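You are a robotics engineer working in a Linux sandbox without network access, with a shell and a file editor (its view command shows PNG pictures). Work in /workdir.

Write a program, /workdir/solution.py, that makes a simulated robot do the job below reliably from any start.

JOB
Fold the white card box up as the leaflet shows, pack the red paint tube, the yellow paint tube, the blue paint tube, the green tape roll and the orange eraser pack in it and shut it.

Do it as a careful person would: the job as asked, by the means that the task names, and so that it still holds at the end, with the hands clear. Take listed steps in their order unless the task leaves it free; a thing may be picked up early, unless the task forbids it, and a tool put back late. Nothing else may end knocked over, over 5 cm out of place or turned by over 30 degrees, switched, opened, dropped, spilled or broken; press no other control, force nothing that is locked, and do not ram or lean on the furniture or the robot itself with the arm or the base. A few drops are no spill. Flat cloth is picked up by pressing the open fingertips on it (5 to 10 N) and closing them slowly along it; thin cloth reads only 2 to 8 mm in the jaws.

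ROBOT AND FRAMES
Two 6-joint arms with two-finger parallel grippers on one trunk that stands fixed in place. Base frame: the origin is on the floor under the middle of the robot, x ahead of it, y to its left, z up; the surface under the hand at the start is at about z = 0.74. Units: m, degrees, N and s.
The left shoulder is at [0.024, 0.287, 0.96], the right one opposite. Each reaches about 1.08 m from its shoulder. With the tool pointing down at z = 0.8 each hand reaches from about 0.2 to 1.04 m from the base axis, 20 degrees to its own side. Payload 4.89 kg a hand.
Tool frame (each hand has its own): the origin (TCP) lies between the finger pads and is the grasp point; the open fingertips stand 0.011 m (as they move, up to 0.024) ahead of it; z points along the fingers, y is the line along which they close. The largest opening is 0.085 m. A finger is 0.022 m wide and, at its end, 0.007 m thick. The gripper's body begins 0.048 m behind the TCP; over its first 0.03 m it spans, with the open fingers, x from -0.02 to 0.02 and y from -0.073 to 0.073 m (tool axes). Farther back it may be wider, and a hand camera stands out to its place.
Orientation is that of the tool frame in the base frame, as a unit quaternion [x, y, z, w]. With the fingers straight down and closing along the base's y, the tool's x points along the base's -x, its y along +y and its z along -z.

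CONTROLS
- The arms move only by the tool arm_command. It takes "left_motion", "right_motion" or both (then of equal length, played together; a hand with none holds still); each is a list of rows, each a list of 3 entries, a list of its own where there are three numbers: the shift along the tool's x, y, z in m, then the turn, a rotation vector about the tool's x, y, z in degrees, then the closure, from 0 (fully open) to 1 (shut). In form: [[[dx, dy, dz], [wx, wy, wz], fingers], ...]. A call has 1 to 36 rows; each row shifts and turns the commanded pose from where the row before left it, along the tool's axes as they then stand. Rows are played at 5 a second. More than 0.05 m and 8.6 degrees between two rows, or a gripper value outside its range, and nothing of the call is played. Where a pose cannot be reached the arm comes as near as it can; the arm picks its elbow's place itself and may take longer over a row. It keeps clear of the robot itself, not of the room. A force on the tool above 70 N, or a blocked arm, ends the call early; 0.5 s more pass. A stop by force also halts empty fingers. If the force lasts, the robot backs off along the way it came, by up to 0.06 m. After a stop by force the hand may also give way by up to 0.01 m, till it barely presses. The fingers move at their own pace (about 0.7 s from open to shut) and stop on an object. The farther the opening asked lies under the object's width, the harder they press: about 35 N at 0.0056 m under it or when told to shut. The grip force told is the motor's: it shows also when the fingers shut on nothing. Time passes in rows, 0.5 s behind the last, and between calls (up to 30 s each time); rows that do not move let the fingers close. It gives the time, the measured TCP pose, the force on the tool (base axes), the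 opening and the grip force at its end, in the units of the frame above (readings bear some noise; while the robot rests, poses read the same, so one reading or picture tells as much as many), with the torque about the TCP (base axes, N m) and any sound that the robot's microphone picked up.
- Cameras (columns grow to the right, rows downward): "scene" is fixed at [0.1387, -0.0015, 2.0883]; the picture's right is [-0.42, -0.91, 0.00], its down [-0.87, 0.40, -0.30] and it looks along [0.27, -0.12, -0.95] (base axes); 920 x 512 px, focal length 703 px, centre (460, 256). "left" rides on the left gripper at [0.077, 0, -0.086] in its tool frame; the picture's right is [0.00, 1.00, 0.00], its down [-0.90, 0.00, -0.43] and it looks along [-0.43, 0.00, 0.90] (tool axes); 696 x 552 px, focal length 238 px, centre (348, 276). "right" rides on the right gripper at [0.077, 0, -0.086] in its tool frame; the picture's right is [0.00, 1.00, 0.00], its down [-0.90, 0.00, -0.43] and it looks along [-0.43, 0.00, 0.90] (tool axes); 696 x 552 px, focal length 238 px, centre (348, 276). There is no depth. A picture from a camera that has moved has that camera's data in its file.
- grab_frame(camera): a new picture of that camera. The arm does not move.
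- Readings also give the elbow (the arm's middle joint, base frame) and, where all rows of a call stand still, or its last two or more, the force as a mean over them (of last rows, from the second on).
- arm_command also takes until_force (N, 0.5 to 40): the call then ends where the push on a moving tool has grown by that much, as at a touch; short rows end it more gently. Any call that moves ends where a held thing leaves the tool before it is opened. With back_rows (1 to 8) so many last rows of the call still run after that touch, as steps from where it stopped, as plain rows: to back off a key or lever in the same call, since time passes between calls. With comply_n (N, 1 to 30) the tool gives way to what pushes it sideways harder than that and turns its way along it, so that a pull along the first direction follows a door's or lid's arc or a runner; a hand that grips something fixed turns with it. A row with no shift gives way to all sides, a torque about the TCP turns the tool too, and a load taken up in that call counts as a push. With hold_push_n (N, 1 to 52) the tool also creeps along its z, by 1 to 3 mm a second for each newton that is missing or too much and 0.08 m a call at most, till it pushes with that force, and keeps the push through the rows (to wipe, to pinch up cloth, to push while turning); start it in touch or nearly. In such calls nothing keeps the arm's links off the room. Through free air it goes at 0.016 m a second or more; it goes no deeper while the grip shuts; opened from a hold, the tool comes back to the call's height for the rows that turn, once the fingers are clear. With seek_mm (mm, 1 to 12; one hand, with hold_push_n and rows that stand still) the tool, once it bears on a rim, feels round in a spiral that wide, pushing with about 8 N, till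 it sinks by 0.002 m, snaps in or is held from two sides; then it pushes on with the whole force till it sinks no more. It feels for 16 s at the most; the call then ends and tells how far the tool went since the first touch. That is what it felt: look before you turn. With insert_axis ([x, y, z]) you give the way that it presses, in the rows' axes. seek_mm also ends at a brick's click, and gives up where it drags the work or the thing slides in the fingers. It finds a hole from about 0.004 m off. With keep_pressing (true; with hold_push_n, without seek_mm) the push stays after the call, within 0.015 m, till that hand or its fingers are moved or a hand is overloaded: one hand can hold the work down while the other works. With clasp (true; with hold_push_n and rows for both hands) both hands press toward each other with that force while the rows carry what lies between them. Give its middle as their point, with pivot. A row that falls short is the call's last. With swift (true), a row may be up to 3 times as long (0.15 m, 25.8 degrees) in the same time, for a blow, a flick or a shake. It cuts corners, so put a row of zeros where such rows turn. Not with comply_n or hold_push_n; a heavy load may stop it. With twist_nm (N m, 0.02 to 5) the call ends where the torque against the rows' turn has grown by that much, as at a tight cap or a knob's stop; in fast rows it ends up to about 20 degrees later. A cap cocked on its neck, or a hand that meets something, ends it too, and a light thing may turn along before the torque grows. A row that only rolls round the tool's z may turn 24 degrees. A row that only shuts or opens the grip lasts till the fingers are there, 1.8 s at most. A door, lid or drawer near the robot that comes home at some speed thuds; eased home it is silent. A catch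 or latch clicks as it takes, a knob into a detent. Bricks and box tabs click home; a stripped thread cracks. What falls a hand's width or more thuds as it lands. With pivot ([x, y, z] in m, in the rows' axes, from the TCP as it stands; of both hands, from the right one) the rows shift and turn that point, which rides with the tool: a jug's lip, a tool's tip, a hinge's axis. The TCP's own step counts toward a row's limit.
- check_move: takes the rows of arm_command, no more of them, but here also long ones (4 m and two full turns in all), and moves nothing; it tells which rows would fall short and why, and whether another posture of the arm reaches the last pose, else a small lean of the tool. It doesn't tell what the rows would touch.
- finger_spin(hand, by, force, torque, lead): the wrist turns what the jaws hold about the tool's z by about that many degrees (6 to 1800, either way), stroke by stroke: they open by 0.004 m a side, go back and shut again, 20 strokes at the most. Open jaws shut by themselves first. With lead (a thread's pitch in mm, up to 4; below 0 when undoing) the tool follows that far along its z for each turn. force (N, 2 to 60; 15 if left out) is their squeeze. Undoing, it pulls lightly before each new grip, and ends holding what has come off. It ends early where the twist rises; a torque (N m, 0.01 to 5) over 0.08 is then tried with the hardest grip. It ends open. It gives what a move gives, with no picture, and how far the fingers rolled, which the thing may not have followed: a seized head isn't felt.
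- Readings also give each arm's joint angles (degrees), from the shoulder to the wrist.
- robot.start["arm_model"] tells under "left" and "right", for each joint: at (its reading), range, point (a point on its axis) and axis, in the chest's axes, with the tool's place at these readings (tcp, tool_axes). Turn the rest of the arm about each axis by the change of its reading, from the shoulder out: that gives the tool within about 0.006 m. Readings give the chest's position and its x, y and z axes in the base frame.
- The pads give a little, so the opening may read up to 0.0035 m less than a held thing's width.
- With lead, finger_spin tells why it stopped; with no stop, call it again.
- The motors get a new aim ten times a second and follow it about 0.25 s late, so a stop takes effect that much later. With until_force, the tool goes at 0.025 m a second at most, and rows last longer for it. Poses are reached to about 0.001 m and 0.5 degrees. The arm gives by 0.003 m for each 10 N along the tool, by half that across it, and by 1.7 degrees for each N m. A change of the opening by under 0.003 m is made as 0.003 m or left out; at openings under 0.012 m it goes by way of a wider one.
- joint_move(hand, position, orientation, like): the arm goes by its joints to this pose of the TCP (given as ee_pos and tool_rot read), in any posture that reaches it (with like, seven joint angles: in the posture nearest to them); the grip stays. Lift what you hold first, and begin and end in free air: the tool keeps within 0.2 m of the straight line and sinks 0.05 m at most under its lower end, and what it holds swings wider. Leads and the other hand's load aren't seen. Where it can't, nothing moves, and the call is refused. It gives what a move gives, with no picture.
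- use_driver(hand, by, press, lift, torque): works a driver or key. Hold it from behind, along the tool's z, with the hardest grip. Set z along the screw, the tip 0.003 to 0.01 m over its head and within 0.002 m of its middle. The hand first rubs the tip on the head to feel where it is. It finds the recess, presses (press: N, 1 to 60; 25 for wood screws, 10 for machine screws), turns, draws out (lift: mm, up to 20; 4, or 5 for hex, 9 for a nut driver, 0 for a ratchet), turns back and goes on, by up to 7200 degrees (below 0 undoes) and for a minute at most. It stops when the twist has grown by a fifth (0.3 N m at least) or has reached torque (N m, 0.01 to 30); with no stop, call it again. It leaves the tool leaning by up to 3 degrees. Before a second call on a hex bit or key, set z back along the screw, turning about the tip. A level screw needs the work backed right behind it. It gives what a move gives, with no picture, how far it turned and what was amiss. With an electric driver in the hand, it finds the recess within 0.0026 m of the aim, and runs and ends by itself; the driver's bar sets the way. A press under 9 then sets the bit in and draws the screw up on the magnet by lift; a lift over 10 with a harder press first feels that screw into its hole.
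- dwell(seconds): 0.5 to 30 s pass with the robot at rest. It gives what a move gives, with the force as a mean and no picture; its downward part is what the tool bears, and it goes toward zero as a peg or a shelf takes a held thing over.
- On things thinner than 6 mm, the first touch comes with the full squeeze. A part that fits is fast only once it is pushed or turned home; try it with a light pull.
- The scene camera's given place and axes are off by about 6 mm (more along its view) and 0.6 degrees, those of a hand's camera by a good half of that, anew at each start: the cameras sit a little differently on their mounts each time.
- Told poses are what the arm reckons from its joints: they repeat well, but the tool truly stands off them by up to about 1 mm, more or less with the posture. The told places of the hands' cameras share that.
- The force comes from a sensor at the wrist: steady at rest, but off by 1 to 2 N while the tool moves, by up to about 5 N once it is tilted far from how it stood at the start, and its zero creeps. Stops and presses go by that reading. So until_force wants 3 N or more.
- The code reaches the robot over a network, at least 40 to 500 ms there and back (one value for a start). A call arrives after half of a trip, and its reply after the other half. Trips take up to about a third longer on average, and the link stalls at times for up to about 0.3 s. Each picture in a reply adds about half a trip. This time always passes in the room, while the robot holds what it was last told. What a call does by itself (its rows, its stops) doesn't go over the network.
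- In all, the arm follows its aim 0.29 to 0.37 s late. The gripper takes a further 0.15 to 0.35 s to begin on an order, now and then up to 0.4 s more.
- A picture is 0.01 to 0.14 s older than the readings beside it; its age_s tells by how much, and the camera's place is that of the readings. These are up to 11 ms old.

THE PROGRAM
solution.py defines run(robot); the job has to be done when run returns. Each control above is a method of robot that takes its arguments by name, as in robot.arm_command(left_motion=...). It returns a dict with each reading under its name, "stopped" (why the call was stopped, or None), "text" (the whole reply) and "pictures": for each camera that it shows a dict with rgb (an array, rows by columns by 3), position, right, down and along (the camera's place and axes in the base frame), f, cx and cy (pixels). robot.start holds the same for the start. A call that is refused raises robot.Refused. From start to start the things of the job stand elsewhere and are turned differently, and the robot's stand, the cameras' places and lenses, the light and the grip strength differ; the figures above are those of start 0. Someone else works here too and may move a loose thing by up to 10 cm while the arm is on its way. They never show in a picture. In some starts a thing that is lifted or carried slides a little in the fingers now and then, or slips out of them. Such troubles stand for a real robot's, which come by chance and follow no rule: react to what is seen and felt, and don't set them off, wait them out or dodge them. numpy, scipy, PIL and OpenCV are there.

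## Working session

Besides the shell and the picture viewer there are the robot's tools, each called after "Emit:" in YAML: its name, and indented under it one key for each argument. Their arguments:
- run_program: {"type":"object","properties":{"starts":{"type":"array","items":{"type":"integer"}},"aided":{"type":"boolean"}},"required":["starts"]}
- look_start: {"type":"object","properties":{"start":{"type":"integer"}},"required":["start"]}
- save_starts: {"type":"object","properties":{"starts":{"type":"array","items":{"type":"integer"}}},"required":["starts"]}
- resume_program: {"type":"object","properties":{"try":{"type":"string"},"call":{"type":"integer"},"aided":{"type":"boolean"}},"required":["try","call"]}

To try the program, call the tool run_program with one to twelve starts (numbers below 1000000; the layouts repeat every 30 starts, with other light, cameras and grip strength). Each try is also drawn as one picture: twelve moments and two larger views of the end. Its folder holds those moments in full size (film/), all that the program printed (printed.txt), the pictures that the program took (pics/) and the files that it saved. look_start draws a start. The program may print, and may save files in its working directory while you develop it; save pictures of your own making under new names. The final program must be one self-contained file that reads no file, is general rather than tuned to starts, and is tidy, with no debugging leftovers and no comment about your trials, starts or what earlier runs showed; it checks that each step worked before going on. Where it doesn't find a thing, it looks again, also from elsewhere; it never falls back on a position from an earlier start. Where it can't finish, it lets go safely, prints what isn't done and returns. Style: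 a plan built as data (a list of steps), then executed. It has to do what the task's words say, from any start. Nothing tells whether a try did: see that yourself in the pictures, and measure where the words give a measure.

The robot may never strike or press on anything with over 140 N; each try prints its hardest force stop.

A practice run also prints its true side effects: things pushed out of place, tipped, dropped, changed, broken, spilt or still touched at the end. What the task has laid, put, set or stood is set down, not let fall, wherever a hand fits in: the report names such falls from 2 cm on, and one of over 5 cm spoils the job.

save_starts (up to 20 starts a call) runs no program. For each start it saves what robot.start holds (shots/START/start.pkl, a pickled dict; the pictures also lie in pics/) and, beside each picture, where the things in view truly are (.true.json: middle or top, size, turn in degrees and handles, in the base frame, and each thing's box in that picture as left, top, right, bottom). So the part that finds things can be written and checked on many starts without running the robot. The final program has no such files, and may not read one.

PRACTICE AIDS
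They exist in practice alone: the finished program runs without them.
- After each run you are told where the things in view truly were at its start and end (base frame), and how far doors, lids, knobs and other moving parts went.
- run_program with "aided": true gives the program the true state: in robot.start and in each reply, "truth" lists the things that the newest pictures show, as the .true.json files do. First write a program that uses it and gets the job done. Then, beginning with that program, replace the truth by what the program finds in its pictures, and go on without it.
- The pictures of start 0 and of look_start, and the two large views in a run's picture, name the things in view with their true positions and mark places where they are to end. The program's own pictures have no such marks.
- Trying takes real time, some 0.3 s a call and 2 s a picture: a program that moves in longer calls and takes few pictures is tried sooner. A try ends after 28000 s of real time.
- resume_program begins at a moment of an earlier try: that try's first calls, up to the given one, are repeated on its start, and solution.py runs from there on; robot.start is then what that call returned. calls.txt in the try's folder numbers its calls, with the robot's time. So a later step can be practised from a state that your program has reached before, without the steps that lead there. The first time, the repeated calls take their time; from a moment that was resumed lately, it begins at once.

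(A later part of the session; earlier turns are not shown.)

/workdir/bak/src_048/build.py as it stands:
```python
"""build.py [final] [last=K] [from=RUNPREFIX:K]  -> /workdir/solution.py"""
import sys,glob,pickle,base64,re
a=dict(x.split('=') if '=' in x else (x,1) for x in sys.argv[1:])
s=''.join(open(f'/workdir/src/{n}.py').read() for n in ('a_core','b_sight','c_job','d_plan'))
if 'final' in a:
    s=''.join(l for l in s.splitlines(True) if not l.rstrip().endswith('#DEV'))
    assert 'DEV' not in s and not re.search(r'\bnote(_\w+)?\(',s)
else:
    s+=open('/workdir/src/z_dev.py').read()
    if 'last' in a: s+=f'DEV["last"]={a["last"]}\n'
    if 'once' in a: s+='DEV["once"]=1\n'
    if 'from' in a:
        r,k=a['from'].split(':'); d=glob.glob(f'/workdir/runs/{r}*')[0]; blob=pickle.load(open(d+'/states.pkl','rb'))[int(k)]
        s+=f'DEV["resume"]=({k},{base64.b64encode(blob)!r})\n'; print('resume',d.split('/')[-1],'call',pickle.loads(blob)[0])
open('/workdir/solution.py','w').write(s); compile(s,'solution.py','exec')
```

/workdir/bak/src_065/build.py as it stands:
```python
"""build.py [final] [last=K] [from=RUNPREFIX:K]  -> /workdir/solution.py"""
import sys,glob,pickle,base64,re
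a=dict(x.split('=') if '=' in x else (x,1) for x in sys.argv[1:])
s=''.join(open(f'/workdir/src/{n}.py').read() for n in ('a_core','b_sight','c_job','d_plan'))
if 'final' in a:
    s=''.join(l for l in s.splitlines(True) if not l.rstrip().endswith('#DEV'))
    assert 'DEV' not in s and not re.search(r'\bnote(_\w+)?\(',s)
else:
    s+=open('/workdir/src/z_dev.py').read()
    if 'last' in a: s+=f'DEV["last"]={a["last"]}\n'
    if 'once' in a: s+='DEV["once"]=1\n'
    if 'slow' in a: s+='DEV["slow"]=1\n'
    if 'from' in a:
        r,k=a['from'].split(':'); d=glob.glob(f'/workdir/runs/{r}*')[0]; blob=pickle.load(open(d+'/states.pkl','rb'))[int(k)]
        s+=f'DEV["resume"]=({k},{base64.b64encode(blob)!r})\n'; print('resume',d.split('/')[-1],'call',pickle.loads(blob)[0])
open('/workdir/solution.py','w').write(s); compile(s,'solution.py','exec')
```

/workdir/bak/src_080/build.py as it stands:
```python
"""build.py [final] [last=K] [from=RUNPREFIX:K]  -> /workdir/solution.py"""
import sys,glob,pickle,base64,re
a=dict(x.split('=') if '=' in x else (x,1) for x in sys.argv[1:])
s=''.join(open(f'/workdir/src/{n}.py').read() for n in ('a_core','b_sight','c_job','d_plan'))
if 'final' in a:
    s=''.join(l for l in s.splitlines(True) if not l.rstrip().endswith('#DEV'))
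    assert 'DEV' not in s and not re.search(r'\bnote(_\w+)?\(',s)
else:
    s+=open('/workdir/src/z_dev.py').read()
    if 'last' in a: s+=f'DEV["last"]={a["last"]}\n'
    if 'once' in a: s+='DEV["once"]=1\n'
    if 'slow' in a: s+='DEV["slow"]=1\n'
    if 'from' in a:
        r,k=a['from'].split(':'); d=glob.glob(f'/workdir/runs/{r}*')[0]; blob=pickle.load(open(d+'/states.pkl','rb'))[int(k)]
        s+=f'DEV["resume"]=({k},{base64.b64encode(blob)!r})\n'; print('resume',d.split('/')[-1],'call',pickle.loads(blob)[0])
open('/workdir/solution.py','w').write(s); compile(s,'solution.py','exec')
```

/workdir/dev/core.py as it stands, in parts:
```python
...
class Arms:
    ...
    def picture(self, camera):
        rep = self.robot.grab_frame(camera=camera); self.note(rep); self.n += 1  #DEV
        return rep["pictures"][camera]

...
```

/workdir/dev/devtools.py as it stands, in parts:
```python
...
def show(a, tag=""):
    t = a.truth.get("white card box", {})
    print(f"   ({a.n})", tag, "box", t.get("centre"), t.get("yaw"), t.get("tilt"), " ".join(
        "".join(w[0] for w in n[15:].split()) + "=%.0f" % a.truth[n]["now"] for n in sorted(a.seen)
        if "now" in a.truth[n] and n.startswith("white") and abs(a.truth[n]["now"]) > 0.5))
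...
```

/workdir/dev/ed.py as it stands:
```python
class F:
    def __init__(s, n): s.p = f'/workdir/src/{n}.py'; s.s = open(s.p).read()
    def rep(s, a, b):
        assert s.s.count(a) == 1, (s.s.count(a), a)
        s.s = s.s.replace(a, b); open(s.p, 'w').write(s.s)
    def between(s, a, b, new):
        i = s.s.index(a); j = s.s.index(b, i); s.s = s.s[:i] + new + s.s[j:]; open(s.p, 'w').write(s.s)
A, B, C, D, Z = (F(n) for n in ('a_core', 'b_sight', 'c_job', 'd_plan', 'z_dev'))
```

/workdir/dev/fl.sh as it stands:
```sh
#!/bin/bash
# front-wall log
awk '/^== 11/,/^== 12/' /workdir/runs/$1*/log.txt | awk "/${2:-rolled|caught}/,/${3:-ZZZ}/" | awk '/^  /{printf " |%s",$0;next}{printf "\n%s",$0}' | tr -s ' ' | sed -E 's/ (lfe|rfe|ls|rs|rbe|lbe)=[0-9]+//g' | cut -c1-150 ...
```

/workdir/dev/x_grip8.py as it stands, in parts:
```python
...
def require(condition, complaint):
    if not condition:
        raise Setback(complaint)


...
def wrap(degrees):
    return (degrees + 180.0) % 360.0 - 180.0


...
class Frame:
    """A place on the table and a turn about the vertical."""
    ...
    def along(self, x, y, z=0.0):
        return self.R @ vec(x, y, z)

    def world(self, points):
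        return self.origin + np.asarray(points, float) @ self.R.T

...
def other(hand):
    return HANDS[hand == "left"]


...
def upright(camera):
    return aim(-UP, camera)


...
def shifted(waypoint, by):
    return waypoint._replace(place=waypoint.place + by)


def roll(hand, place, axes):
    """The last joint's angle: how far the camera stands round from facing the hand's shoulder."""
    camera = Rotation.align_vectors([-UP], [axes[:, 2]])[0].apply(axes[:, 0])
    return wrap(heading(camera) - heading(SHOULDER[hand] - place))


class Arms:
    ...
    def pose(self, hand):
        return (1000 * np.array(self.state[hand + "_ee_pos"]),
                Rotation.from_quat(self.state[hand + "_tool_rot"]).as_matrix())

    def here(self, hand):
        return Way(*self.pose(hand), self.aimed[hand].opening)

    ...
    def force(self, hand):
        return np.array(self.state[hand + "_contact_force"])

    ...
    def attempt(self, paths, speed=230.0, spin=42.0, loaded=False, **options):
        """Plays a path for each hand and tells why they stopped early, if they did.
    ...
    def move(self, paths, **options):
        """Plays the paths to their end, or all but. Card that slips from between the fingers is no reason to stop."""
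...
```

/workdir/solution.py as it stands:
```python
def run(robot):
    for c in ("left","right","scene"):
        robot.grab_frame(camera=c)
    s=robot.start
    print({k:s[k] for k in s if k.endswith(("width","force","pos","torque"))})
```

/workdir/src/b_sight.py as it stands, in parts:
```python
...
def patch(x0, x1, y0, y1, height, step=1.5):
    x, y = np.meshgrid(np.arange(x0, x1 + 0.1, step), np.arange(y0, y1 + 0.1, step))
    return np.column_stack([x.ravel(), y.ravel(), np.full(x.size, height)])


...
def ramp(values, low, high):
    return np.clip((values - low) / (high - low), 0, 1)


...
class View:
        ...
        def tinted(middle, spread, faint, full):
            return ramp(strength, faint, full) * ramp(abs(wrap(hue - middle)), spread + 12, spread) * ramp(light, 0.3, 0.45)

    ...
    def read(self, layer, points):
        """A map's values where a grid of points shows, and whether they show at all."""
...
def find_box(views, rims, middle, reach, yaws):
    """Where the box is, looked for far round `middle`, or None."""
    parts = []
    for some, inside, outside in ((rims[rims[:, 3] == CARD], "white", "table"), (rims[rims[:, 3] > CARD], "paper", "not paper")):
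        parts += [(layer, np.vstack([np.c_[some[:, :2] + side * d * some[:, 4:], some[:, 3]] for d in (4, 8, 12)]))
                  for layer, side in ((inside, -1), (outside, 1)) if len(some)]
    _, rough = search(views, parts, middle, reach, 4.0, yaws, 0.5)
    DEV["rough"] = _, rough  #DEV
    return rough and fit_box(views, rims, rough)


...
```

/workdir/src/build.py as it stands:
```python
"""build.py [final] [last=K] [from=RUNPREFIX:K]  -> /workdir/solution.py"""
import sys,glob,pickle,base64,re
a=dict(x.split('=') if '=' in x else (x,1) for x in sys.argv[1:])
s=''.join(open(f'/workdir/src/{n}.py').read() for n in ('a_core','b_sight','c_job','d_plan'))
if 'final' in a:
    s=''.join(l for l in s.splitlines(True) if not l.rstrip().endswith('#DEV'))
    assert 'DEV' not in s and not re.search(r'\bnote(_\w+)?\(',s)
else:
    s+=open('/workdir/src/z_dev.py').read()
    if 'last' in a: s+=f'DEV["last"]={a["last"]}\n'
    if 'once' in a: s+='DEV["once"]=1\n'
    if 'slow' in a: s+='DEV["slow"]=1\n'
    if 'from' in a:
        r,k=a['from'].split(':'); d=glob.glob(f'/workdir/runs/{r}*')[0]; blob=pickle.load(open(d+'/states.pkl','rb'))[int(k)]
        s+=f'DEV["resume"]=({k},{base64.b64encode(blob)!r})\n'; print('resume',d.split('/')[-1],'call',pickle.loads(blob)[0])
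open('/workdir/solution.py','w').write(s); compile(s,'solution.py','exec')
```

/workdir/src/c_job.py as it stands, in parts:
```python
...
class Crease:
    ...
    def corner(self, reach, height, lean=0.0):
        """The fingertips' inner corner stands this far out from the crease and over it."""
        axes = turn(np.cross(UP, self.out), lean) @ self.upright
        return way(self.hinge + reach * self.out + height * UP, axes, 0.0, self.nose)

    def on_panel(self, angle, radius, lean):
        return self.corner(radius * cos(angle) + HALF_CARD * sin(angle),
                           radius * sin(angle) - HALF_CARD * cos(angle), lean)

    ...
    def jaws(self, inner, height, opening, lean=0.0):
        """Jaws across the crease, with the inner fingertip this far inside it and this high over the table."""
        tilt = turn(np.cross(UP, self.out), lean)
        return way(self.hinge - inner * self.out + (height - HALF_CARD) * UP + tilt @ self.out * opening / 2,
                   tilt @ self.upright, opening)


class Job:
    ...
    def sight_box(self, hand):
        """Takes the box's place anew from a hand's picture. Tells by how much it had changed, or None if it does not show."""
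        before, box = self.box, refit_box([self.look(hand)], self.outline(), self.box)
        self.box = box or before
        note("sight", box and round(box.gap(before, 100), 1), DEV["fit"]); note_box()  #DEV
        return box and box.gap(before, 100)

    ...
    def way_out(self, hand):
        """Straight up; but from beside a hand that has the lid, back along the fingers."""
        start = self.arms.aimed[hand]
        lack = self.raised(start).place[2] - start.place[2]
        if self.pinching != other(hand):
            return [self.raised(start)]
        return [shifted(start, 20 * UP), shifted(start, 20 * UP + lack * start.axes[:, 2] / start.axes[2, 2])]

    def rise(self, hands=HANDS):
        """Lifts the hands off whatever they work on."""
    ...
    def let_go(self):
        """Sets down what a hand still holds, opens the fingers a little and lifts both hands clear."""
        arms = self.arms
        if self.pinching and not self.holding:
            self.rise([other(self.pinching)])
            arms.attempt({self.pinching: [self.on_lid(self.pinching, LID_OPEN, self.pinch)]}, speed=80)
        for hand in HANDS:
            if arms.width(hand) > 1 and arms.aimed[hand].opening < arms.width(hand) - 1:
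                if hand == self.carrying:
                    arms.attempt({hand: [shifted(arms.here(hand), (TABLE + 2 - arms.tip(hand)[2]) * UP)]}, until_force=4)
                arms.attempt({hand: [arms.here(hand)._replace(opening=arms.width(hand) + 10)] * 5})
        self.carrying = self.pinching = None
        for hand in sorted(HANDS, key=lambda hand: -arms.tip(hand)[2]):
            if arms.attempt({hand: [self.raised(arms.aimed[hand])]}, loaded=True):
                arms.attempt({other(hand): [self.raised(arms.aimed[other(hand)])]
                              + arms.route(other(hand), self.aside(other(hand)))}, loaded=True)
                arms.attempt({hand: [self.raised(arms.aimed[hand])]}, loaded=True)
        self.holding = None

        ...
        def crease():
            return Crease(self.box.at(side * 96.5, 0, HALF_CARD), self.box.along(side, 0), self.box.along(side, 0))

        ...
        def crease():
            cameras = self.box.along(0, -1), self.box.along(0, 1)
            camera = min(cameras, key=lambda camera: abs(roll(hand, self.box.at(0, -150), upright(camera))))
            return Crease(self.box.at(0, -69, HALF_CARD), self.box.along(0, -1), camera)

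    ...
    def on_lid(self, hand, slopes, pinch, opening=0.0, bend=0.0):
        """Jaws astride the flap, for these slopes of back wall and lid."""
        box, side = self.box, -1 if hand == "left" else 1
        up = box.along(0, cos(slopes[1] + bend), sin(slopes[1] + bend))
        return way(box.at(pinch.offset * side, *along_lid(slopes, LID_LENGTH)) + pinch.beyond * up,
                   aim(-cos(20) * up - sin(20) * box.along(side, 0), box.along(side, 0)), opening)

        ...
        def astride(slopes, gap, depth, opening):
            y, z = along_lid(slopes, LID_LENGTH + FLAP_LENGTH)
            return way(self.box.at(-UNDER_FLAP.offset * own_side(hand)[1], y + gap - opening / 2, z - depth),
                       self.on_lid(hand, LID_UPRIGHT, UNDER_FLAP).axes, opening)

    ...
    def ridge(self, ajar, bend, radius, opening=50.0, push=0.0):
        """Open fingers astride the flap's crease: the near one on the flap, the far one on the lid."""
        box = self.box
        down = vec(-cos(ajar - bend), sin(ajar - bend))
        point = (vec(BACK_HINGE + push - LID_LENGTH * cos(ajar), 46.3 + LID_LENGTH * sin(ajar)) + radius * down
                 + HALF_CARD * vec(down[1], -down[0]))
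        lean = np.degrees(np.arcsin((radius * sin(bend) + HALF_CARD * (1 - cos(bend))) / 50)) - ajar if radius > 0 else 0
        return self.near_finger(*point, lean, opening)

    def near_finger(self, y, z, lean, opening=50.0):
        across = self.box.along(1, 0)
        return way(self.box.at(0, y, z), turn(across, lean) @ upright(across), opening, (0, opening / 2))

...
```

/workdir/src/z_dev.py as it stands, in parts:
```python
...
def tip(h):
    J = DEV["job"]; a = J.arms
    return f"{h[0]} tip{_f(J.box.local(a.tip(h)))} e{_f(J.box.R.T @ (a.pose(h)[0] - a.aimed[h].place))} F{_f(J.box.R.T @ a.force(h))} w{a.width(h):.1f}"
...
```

Emit:
resume_program:
  try: "080_start58"
  call: 172
  aided: true

```text
start 58: the program ran to its end; ended at 377 s after 14 calls; force stops 0; side effects: kit box is still touched; picture: runs/085_start58/film.png
truly, at the start (base frame, m): white card box middle [0.556, 0.077, 0.741], turned -100.0 degrees; red paint tube middle [0.534, 0.302, 0.75], turned 134.0 degrees; white card box inside top [0.558, 0.077, 0.743], turned -100.0 degrees; yellow paint tube middle [0.629, 0.266, 0.75], turned 90.0 degrees; blue paint tube middle [0.727, 0.292, 0.75], turned 6.0 degrees; green tape roll middle [0.445, -0.19, 0.749], turned -90.0 degrees; orange eraser pack middle [0.628, -0.155, 0.749], turned -67.0 degrees; leather washer middle [0.635, 0.462, 0.758], turned 90.0 degrees; leather washer middle [0.585, 0.462, 0.758], turned 90.0 degrees; white card box left side middle [0.577, 0.194, 0.741], turned to 0.0 degrees (shut 90.0, open 0.0); brass post bar middle [0.692, 0.462, 0.778], turned -90.0 degrees; brass thumb nut middle [0.535, 0.462, 0.754], turned 90.0 degrees; fittings board middle [0.595, 0.462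, 0.749], turned -90.0 degrees; white card box left back ear middle [0.667, 0.178, 0.741], turned to 0.0 degrees (shut 90.0, open 0.0); white card box left front ear middle [0.485, 0.211, 0.741], turned to -0.0 degrees (shut 90.0, open 0.0); brass thumb nut middle [0.485, 0.462, 0.754], turned 90.0 degrees
truly, at the end (base frame, m): white card box middle [0.568, 0.08, 0.741], turned -100.0 degrees; red paint tube middle [0.534, 0.302, 0.75], turned 134.0 degrees; white card box inside top [0.57, 0.08, 0.743], turned -100.0 degrees; yellow paint tube middle [0.62, 0.341, 0.75], turned -90.0 degrees; blue paint tube middle [0.727, 0.292, 0.75], turned 6.0 degrees; green tape roll middle [0.445, -0.19, 0.749], turned -90.0 degrees; white card box right side middle [0.551, -0.015, 0.764], turned to 90.0 degrees (shut 90.0, open 0.0); white card box right back ear middle [0.62, -0.002, 0.764], turned to 90.7 degrees (shut 90.0, open 0.0); white card box inner wall middle [0.507, 0.091, 0.765], turned to 94.0 degrees (shut 90.0, open 0.0); white card box wall top middle [0.503, 0.092, 0.787], turned to 85.0 degrees (shut 90.0, open 0.0); white card box front wall middle [0.5, 0.092, 0.764], turned to 89.4 degrees (shut 90.0, open 0.0); white card box back wall middle [0.659, 0.064, 0.741], turned to 0.0 degrees (shut 90.0, open 0.0); white card box left front ear middle [0.515, 0.158, 0.764], turned to 89.6 degrees (shut 90.0, open 0.0); white card box left back ear middle [0.644, 0.138, 0.764], turned to 93.6 degrees (shut 90.0, open 0.0); white card box left side middle [0.585, 0.175, 0.764], turned to 90.0 degrees (shut 90.0, open 0.0); white card box lid middle [0.744, 0.048, 0.741], turned to -0.0 degrees (shut 90.0, open 0.0)
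truly, parts that move: white card box left side turns from 90 (shut) to 0 (open) degrees: 0 at the start, 0 to 91.7 on the way, 90 at the end; white card box left back ear turns from 90 (shut) to 0 (open) degrees: 0 at the start, 0 to 93.7 on the way, 93.6 at the end; white card box left front ear turns from 90 (shut) to 0 (open) degrees: -0 at the start, -0 to 92 on the way, 89.6 at the end; white card box inner wall turns from 90 (shut) to 0 (open) degrees: 56 at the start, 39.4 to 108.7 on the way, 94 at the end; white card box wall top turns from 90 (shut) to 0 (open) degrees: 98.8 at the start, 71.4 to 98.8 on the way, 85 at the end; white card box front wall turns from 90 (shut) to 0 (open) degrees: 90.6 at the start, 83.2 to 90.6 on the way, 89.4 at the end; white card box right side turns from 90 (shut) to 0 (open) degrees: 91.7 at the start, 89.8 to 91.7 on the way, 90 at the end; white card box right back ear turns from 90 (shut) to 0 (open) degrees: 90.8 at the start, 90.7 to 90.8 on the way, 90.7 at the end
```

```bash
cd /workdir; dev/fl.sh 085 | head -18
```

```text
[148] rolled l tip(-24.0 -53.2 11.6) e(0.0 0.0 0.0) F(0.2 2.1 19.2) w39.2 | true (0.5 0.5 -0.8) fw=91 iw=56 wt=99
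[149] !! stopped in row 3 (left hand): the held thing left the tool; the commanded pose is now the measured one 
[150] up l tip(-24.3 -58.4 36.8) e(-0.2 -0.5 -1.3) F(0.3 0.2 -1.3) w36.6 | true (-0.3 -0.7 0.2) fw=83 iw=39 wt=80
[151] straddled l tip(-23.8 -55.4 3.9) e(0.1 0.1 1.2) F(0.1 -2.5 5.9) w31.8 | true (-0.3 -0.7 0.2) fw=89 iw=51 wt=97
[152] closing l tip(-23.6 -56.8 4.2) e(0.3 0.6 -1.6) F(0.4 -0.0 -1.1) w30.0 6.9 | true (-0.3 -0.7 0.2) fw=88 iw=55 wt=96
[153] closing l tip(-23.8 -59.2 4.3) e(0.3 0.3 -1.4) F(0.7 1.3 -1.9) w25.5 6.5 | true (-0.3 -0.7 0.2) fw=89 iw=62 wt=97
[154] closing l tip(-24.0 -61.2 4.5) e(-0.0 0.3 -1.3) F(1.6 1.0 -1.0) w23.7 11.0 | true (-0.1 -1.6 0.2) fw=89 iw=70 wt=91
[155] closing l tip(-24.1 -62.2 5.0) e(-0.1 0.6 -0.7) F(2.4 2.8 -0.7) w21.5 12.1 | true (-0.1 -1.6 0.2) fw=88 iw=78 wt=85
[156] closing l tip(-23.7 -64.0 4.7) e(0.3 0.4 -0.9) F(-0.2 0.8 -0.2) w18.5 12.4 | true (-0.1 -1.6 0.2) fw=89 iw=91 wt=78
[157] closing l tip(-24.0 -65.6 4.3) e(-0.1 0.4 -1.2) F(3.1 1.9 -1.2) w14.4 11.0 | true (-1.1 -1.8 0.2) fw=89 iw=102 wt=71
[158] closing l tip(-24.2 -66.3 4.3) e(-0.2 -0.3 -1.2) F(0.8 -0.6 -1.3) w9.2 7.3 | true (-0.3 -0.7 0.2) fw=90 iw=109 wt=72
[159] waited l tip(-24.2 -66.3 4.3) e(-0.2 -0.3 -1.2) F(0.9 -0.4 -1.2) w9.2 | true (-0.3 -0.7 0.2) fw=90 iw=109 wt=72
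[160] opened l tip(-24.0 -64.8 61.2) e(0.0 0.1 -0.8) F(1.0 -0.4 0.3) w0.0 | true (-0.3 -0.7 0.2) fw=90 iw=102 wt=76
[161] !! heard: click, click
[161] pressed l tip(-23.7 -63.3 47.8) e(0.3 1.5 6.8) F(-0.6 -1.9 18.9) w0.0 | true (-0.3 -0.7 0.2) fw=91 iw=94 wt=85
```

```bash
cd /workdir/dev; python3 - <<'E'
from ed import *
C.rep('''            self.rise([other(self.pinching)])
            arms.attempt(''','''            arms.attempt({other(self.pinching): self.way_out(other(self.pinching))}, loaded=True)
            arms.attempt(''')
E
cd ..; python3 src/build.py final; python3 - <<'E'
import ast,re,collections
s=open('/workdir/solution.py').read(); t=ast.parse(s)
words=collections.Counter(re.findall(r'[A-Za-z_]\w*',s))
for n in ast.walk(t):
    if isinstance(n,(ast.FunctionDef,ast.ClassDef)) and words[n.name]<2: print('unused def',n.name)
    if isinstance(n,ast.FunctionDef):
        st={x.id for x in ast.walk(n) if isinstance(x,ast.Name) and isinstance(x.ctx,ast.Store)}|{a.arg for a in n.args.args}
        ld={x.id for x in ast.walk(n) if isinstance(x,ast.Name) and isinstance(x.ctx,ast.Load)}
        if st-ld-{'_','self'}: print(n.name,'unused locals',st-ld-{'_','self'})
for n in t.body:
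    if isinstance(n,ast.Assign):
        for x in ast.walk(n.targets[0]):
            if isinstance(x,ast.Name) and words[x.id]<2: print('unused const',x.id)
print(len(s.splitlines()), 'lines; longest', sorted(map(len,s.splitlines()))[-12:])
print([l for l in s.splitlines() if '#' in l and not l.strip().startswith('# -')])
E
grep -n "tip(" solution.py | head; awk 'length>125{print FILENAME":"NR": "length}' solution.py
```

```text
unused def run
ridge unused locals {'box'}
1483 lines; longest [124, 124, 125, 126, 126, 127, 127, 128, 129, 130, 130, 135]
['# `least` is the lowest score that counts as seen, `grip` the opening that holds the thing without', '# denting it and `slot` its place in the box: x, y and the turn of its length.', "# How firmly the fit holds to zero the edges' common outward shift and a camera's turn and shift.", "# Where a hand takes the lid: so far to its own side, and with the fingertips so far beyond the flap's crease.", '# Pairs of fingertip places and camera headings from which the hands overlook the table.']
161:    def tip(self, hand):
849:                    arms.attempt({hand: [shifted(arms.here(hand), (TABLE + 2 - arms.tip(hand)[2]) * UP)]}, until_force=4)
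852:        for hand in sorted(HANDS, key=lambda hand: -arms.tip(hand)[2]):
1312:        crosses = any(self.in_box(Frame(point, 0), 75) for point in np.linspace(arms.tip(hand), place.origin, 30))
1327:        require(arms.tip(hand)[2] < TABLE + floor + 30, f"the {name} landed on a wall")
solution.py:332: 127
solution.py:563: 129
solution.py:740: 126
solution.py:977: 128
solution.py:988: 135
solution.py:1166: 130
solution.py:1185: 126
solution.py:1197: 130
solution.py:1413: 127
```

```bash
cd /workdir; awk 'length>120 && !/#DEV$/{print FILENAME":"FNR": "$0}' src/[abcd]_*.py | cut -d/ -f2-
```

```text
a_core.py:196:                 rows[hand] += [Way(a.place + (b.place - a.place) * t, a.axes @ Rotation.from_rotvec(twist * t).as_matrix(),
b_sight.py:68:     sides = [patch(*limits, 18) for limits in ((-24, 24, 20, 32), (-24, 24, -32, -20), (27, 39, -17, 17), (-39, -27, -17, 17))]
b_sight.py:122:         self.told = 1000 * np.array(picture["position"]), np.column_stack([picture[k] for k in ("right", "down", "along")])
b_sight.py:134:             return ramp(strength, faint, full) * ramp(abs(wrap(hue - middle)), spread + 12, spread) * ramp(light, 0.3, 0.45)
b_sight.py:137:                   "dark": ramp(light, 1.25, 0.6), "red": tinted(0, 22, 0.06, 0.25), "yellow": tinted(-82, 20, 0.06, 0.22),
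b_sight.py:301:     for some, inside, outside in ((rims[rims[:, 3] == CARD], "white", "table"), (rims[rims[:, 3] > CARD], "paper", "not paper")):
c_job.py:64:         self.box = self.room = self.clutter = self.sides = self.holding = self.pinching = self.pinch = self.carrying = None
c_job.py:140:         """Takes the box's place anew from a hand's picture. Tells by how much it had changed, or None if it does not show."""
c_job.py:240:         arms.move({hand: [shifted(arms.aimed[hand], (arms.force(hand) + brace) * (1, 1, 0) / ARM_STIFFNESS)]}, loaded=True)
c_job.py:253:                     arms.attempt({hand: [shifted(arms.here(hand), (TABLE + 2 - arms.tip(hand)[2]) * UP)]}, until_force=4)
c_job.py:271:         """By how much the table, the free room or the arms' own room falls short for folding these parts at this place."""
c_job.py:307:             outlines += [Frame(origin, work.yaw).world(outline) for origin in np.linspace(self.box.origin, work.origin, 12)
c_job.py:358:                 along = min(((0, 1), (0, -1)), key=lambda d: abs(roll(hand, self.box.origin, upright(self.box.along(*d)))))
c_job.py:383:                 crease.hinge = crease.hinge + crease.out * (crease.out @ (arms.pose(hand)[0] - crease.corner(length, -2).place))
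c_job.py:395:             arc = [crease.on_panel(*point) for point in np.linspace((0, length - preloads[0], 0), (angle, length - preloads[1], 9), 7)]
c_job.py:512:             arms.move({hand: [fold.on_panel(*point) for point in ((15, 90, 20), (35, 88, 20), (55, 86, 20), (62, 82, 20),
c_job.py:522:                            45.3 + 6.1 * cos(a / 2) + 30 * cos(a) + HALF_CARD * sin(a)) for a in (15, 30, 45, 60, 72, 84)]
c_job.py:540:             arms.move({hand: [fold.jaws(opening / 2 + max(opening / 2 - 1.5, 3), 5.5, opening)] * 3}, speed=30, loaded=True)
c_job.py:587:             self.arms.move({hand: [astride(rest, 35, 25, 84), *drawn, self.on_lid(hand, LID_UPRIGHT, UNDER_FLAP, 20)]}, speed=110)
c_job.py:608:         self.arms.move({hand: [self.arms.aimed[hand]._replace(opening=14)] * 4 + [self.on_lid(hand, LID_UPRIGHT, pinch, 14)]},
c_job.py:620:             arms.move({"right": [lid.on_panel(30, length - 4, 9)] * 2 + [lid.on_panel(28, length + 6, 5)]}, speed=60, loaded=True)
c_job.py:650:                        - behind * (cos(a) * inward - sin(a) * flat), aim(-UP - 0.85 * flat + 0.22 * cos(a) * inward, inward))
c_job.py:731:         stop = arms.attempt({hand: [shifted(grasp, clear + 2 * UP), shifted(grasp, clear + OVER_THINGS * UP)]}, speed=100)
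c_job.py:748:             require(not arms.attempt({hand: [shifted(arms.here(hand), lack * UP)]}, speed=100), f"the {name} slipped out")
c_job.py:815:         lean = np.degrees(np.arcsin((radius * sin(bend) + HALF_CARD * (1 - cos(bend))) / 50)) - ajar if radius > 0 else 0
c_job.py:844:         arms.move({"left": [shifted(holder, 17 * UP), shifted(holder, 32 * UP + box.along(-37, 0))]}, speed=60, loaded=True)
c_job.py:852:         arms.move({"right": [self.ridge(8.5, 97, 13, push=1), self.near_finger(-63.5, 52, -1), self.near_finger(-63.5, 52, -5),
```

```bash
cd /workdir/dev; python3 - <<'E'
from ed import *
A.rep('''                rows[hand] += [Way(a.place + (b.place - a.place) * t, a.axes @ Rotation.from_rotvec(twist * t).as_matrix(),
                                   a.opening + (b.opening - a.opening) * t) for t in np.arange(1, count + 1) / count]''',
'''                rows[hand] += [Way(a.place + (b.place - a.place) * t,
                                   a.axes @ Rotation.from_rotvec(twist * t).as_matrix(),
                                   a.opening + (b.opening - a.opening) * t) for t in np.arange(1, count + 1) / count]''')
B.rep('''    sides = [patch(*limits, 18) for limits in ((-24, 24, 20, 32), (-24, 24, -32, -20), (27, 39, -17, 17), (-39, -27, -17, 17))]''',
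'''    sides = [patch(*limits, 18)
             for limits in ((-24, 24, 20, 32), (-24, 24, -32, -20), (27, 39, -17, 17), (-39, -27, -17, 17))]''')
B.rep('''        self.told = 1000 * np.array(picture["position"]), np.column_stack([picture[k] for k in ("right", "down", "along")])''',
'''        axes = np.column_stack([picture[key] for key in ("right", "down", "along")])
        self.told = 1000 * np.array(picture["position"]), axes''')
B.rep('''            return ramp(strength, faint, full) * ramp(abs(wrap(hue - middle)), spread + 12, spread) * ramp(light, 0.3, 0.45)''',
'''            return (ramp(strength, faint, full) * ramp(abs(wrap(hue - middle)), spread + 12, spread)
                    * ramp(light, 0.3, 0.45))''')
B.rep('''                  "dark": ramp(light, 1.25, 0.6), "red": tinted(0, 22, 0.06, 0.25), "yellow": tinted(-82, 20, 0.06, 0.22),
''','''                  "dark": ramp(light, 1.25, 0.6),
                  "red": tinted(0, 22, 0.06, 0.25), "yellow": tinted(-82, 20, 0.06, 0.22),
''')
B.rep('''    parts = []
    for some, inside, outside in ((rims[rims[:, 3] == CARD], "white", "table"), (rims[rims[:, 3] > CARD], "paper", "not paper")):''',
'''    parts, flat, standing = [], rims[rims[:, 3] == CARD], rims[rims[:, 3] > CARD]
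    for some, inside, outside in ((flat, "white", "table"), (standing, "paper", "not paper")):''')
C.rep('''        self.box = self.room = self.clutter = self.sides = self.holding = self.pinching = self.pinch = self.carrying = None
''','''        self.box = self.room = self.clutter = self.sides = None
        self.holding = self.pinching = self.pinch = self.carrying = None
''')
C.rep('''"""Takes the box's place anew from a hand's picture. Tells by how much it had changed, or None if it does not show."""''',
'''"""Takes the box's place anew from a hand's picture. Tells how far it had moved, or None if it is not seen."""''')
C.rep('''        arms.move({hand: [shifted(arms.aimed[hand], (arms.force(hand) + brace) * (1, 1, 0) / ARM_STIFFNESS)]}, loaded=True)''',
'''        sideways = (arms.force(hand) + brace) * (1, 1, 0) / ARM_STIFFNESS
        arms.move({hand: [shifted(arms.aimed[hand], sideways)]}, loaded=True)''')
C.rep('''                    arms.attempt({hand: [shifted(arms.here(hand), (TABLE + 2 - arms.tip(hand)[2]) * UP)]}, until_force=4)''',
'''                    down = (TABLE + 2 - arms.tip(hand)[2]) * UP
                    arms.attempt({hand: [shifted(arms.here(hand), down)]}, until_force=4)''')
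C.rep('''"""By how much the table, the free room or the arms' own room falls short for folding these parts at this place."""''',
'''"""By how much the table, the free room or the arms' own room falls short for folding these parts here."""''')
C.rep('''            outlines += [Frame(origin, work.yaw).world(outline) for origin in np.linspace(self.box.origin, work.origin, 12)
''','''            outlines += [Frame(origin, work.yaw).world(outline)
                         for origin in np.linspace(self.box.origin, work.origin, 12)
''')
C.rep('''                along = min(((0, 1), (0, -1)), key=lambda d: abs(roll(hand, self.box.origin, upright(self.box.along(*d)))))''',
'''                along = min(((0, 1), (0, -1)),
                            key=lambda along: abs(roll(hand, self.box.origin, upright(self.box.along(*along)))))''')
C.rep('''                crease.hinge = crease.hinge + crease.out * (crease.out @ (arms.pose(hand)[0] - crease.corner(length, -2).place))''',
'''                error = crease.out @ (arms.pose(hand)[0] - crease.corner(length, -2).place)
                crease.hinge = crease.hinge + error * crease.out''')
C.rep('''            arc = [crease.on_panel(*point) for point in np.linspace((0, length - preloads[0], 0), (angle, length - preloads[1], 9), 7)]''',
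'''            arc = [crease.on_panel(*point)
                   for point in np.linspace((0, length - preloads[0], 0), (angle, length - preloads[1], 9), 7)]''')
C.rep('''            arms.move({hand: [fold.on_panel(*point) for point in ((15, 90, 20), (35, 88, 20), (55, 86, 20), (62, 82, 20),
                                                                  (70, 80, 20), (80, 80, 10), (90, 80, 10))]}, speed=40)''',
'''            arc = (15, 90, 20), (35, 88, 20), (55, 86, 20), (62, 82, 20), (70, 80, 20), (80, 80, 10), (90, 80, 10)
            arms.move({hand: [fold.on_panel(*point) for point in arc]}, speed=40)''')
C.rep('''                           45.3 + 6.1 * cos(a / 2) + 30 * cos(a) + HALF_CARD * sin(a)) for a in (15, 30, 45, 60, 72, 84)]''',
'''                           45.3 + 6.1 * cos(a / 2) + 30 * cos(a) + HALF_CARD * sin(a))
               for a in (15, 30, 45, 60, 72, 84)]''')
C.rep('''            arms.move({hand: [fold.jaws(opening / 2 + max(opening / 2 - 1.5, 3), 5.5, opening)] * 3}, speed=30, loaded=True)''',
'''            inner = opening / 2 + max(opening / 2 - 1.5, 3)
            arms.move({hand: [fold.jaws(inner, 5.5, opening)] * 3}, speed=30, loaded=True)''')
C.rep('''            self.arms.move({hand: [astride(rest, 35, 25, 84), *drawn, self.on_lid(hand, LID_UPRIGHT, UNDER_FLAP, 20)]}, speed=110)''',
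'''            self.arms.move({hand: [astride(rest, 35, 25, 84), *drawn, self.on_lid(hand, LID_UPRIGHT, UNDER_FLAP, 20)]},
                           speed=110)''')
C.rep('''        self.arms.move({hand: [self.arms.aimed[hand]._replace(opening=14)] * 4 + [self.on_lid(hand, LID_UPRIGHT, pinch, 14)]},
                       speed=80, loaded=True)''','''        loose = self.arms.aimed[hand]._replace(opening=14)
        self.arms.move({hand: [loose] * 4 + [self.on_lid(hand, LID_UPRIGHT, pinch, 14)]}, speed=80, loaded=True)''')
C.rep('''            arms.move({"right": [lid.on_panel(30, length - 4, 9)] * 2 + [lid.on_panel(28, length + 6, 5)]}, speed=60, loaded=True)''',
'''            arms.move({"right": [lid.on_panel(30, length - 4, 9)] * 2 + [lid.on_panel(28, length + 6, 5)]},
                      speed=60, loaded=True)''')
C.rep('''                       - behind * (cos(a) * inward - sin(a) * flat), aim(-UP - 0.85 * flat + 0.22 * cos(a) * inward, inward))''',
'''                       - behind * (cos(a) * inward - sin(a) * flat),
                       aim(-UP - 0.85 * flat + 0.22 * cos(a) * inward, inward))''')
C.rep('''        stop = arms.attempt({hand: [shifted(grasp, clear + 2 * UP), shifted(grasp, clear + OVER_THINGS * UP)]}, speed=100)''',
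'''        stop = arms.attempt({hand: [shifted(grasp, clear + height * UP) for height in (2, OVER_THINGS)]}, speed=100)''')
C.rep('''            require(not arms.attempt({hand: [shifted(arms.here(hand), lack * UP)]}, speed=100), f"the {name} slipped out")''',
'''            stop = arms.attempt({hand: [shifted(arms.here(hand), lack * UP)]}, speed=100)
            require(not stop, f"the {name} slipped out")''')
C.rep('''        box = self.box
        down = vec(''','''        down = vec(''')
C.rep('''        lean = np.degrees(np.arcsin((radius * sin(bend) + HALF_CARD * (1 - cos(bend))) / 50)) - ajar if radius > 0 else 0
        return self.near_finger(*point, lean, opening)''','''        lean = np.degrees(np.arcsin((radius * sin(bend) + HALF_CARD * (1 - cos(bend))) / 50)) - ajar
        return self.near_finger(*point, lean if radius > 0 else 0, opening)''')
C.rep('''        arms.move({"left": [shifted(holder, 17 * UP), shifted(holder, 32 * UP + box.along(-37, 0))]}, speed=60, loaded=True)''',
'''        arms.move({"left": [shifted(holder, 17 * UP), shifted(holder, box.along(-37, 0, 32))]}, speed=60, loaded=True)''')
C.rep('''        arms.move({"right": [self.ridge(8.5, 97, 13, push=1), self.near_finger(-63.5, 52, -1), self.near_finger(-63.5, 52, -5),
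                             self.near_finger(-63.5, 51.5, -6)]}, speed=30, loaded=True)''',
'''        home = [self.near_finger(-63.5, height, lean) for height, lean in ((52, -1), (52, -5), (51.5, -6))]
        arms.move({"right": [self.ridge(8.5, 97, 13, push=1), *home]}, speed=30, loaded=True)''')
E
cd ..; python3 src/build.py final; awk 'length>120{print FILENAME":"NR": "length}' solution.py; python3 -c "import solution; print(len(solution.PLAN))"; rm -rf __pycache__; cp solution.py bak/final_086.py
```

```text
26
```

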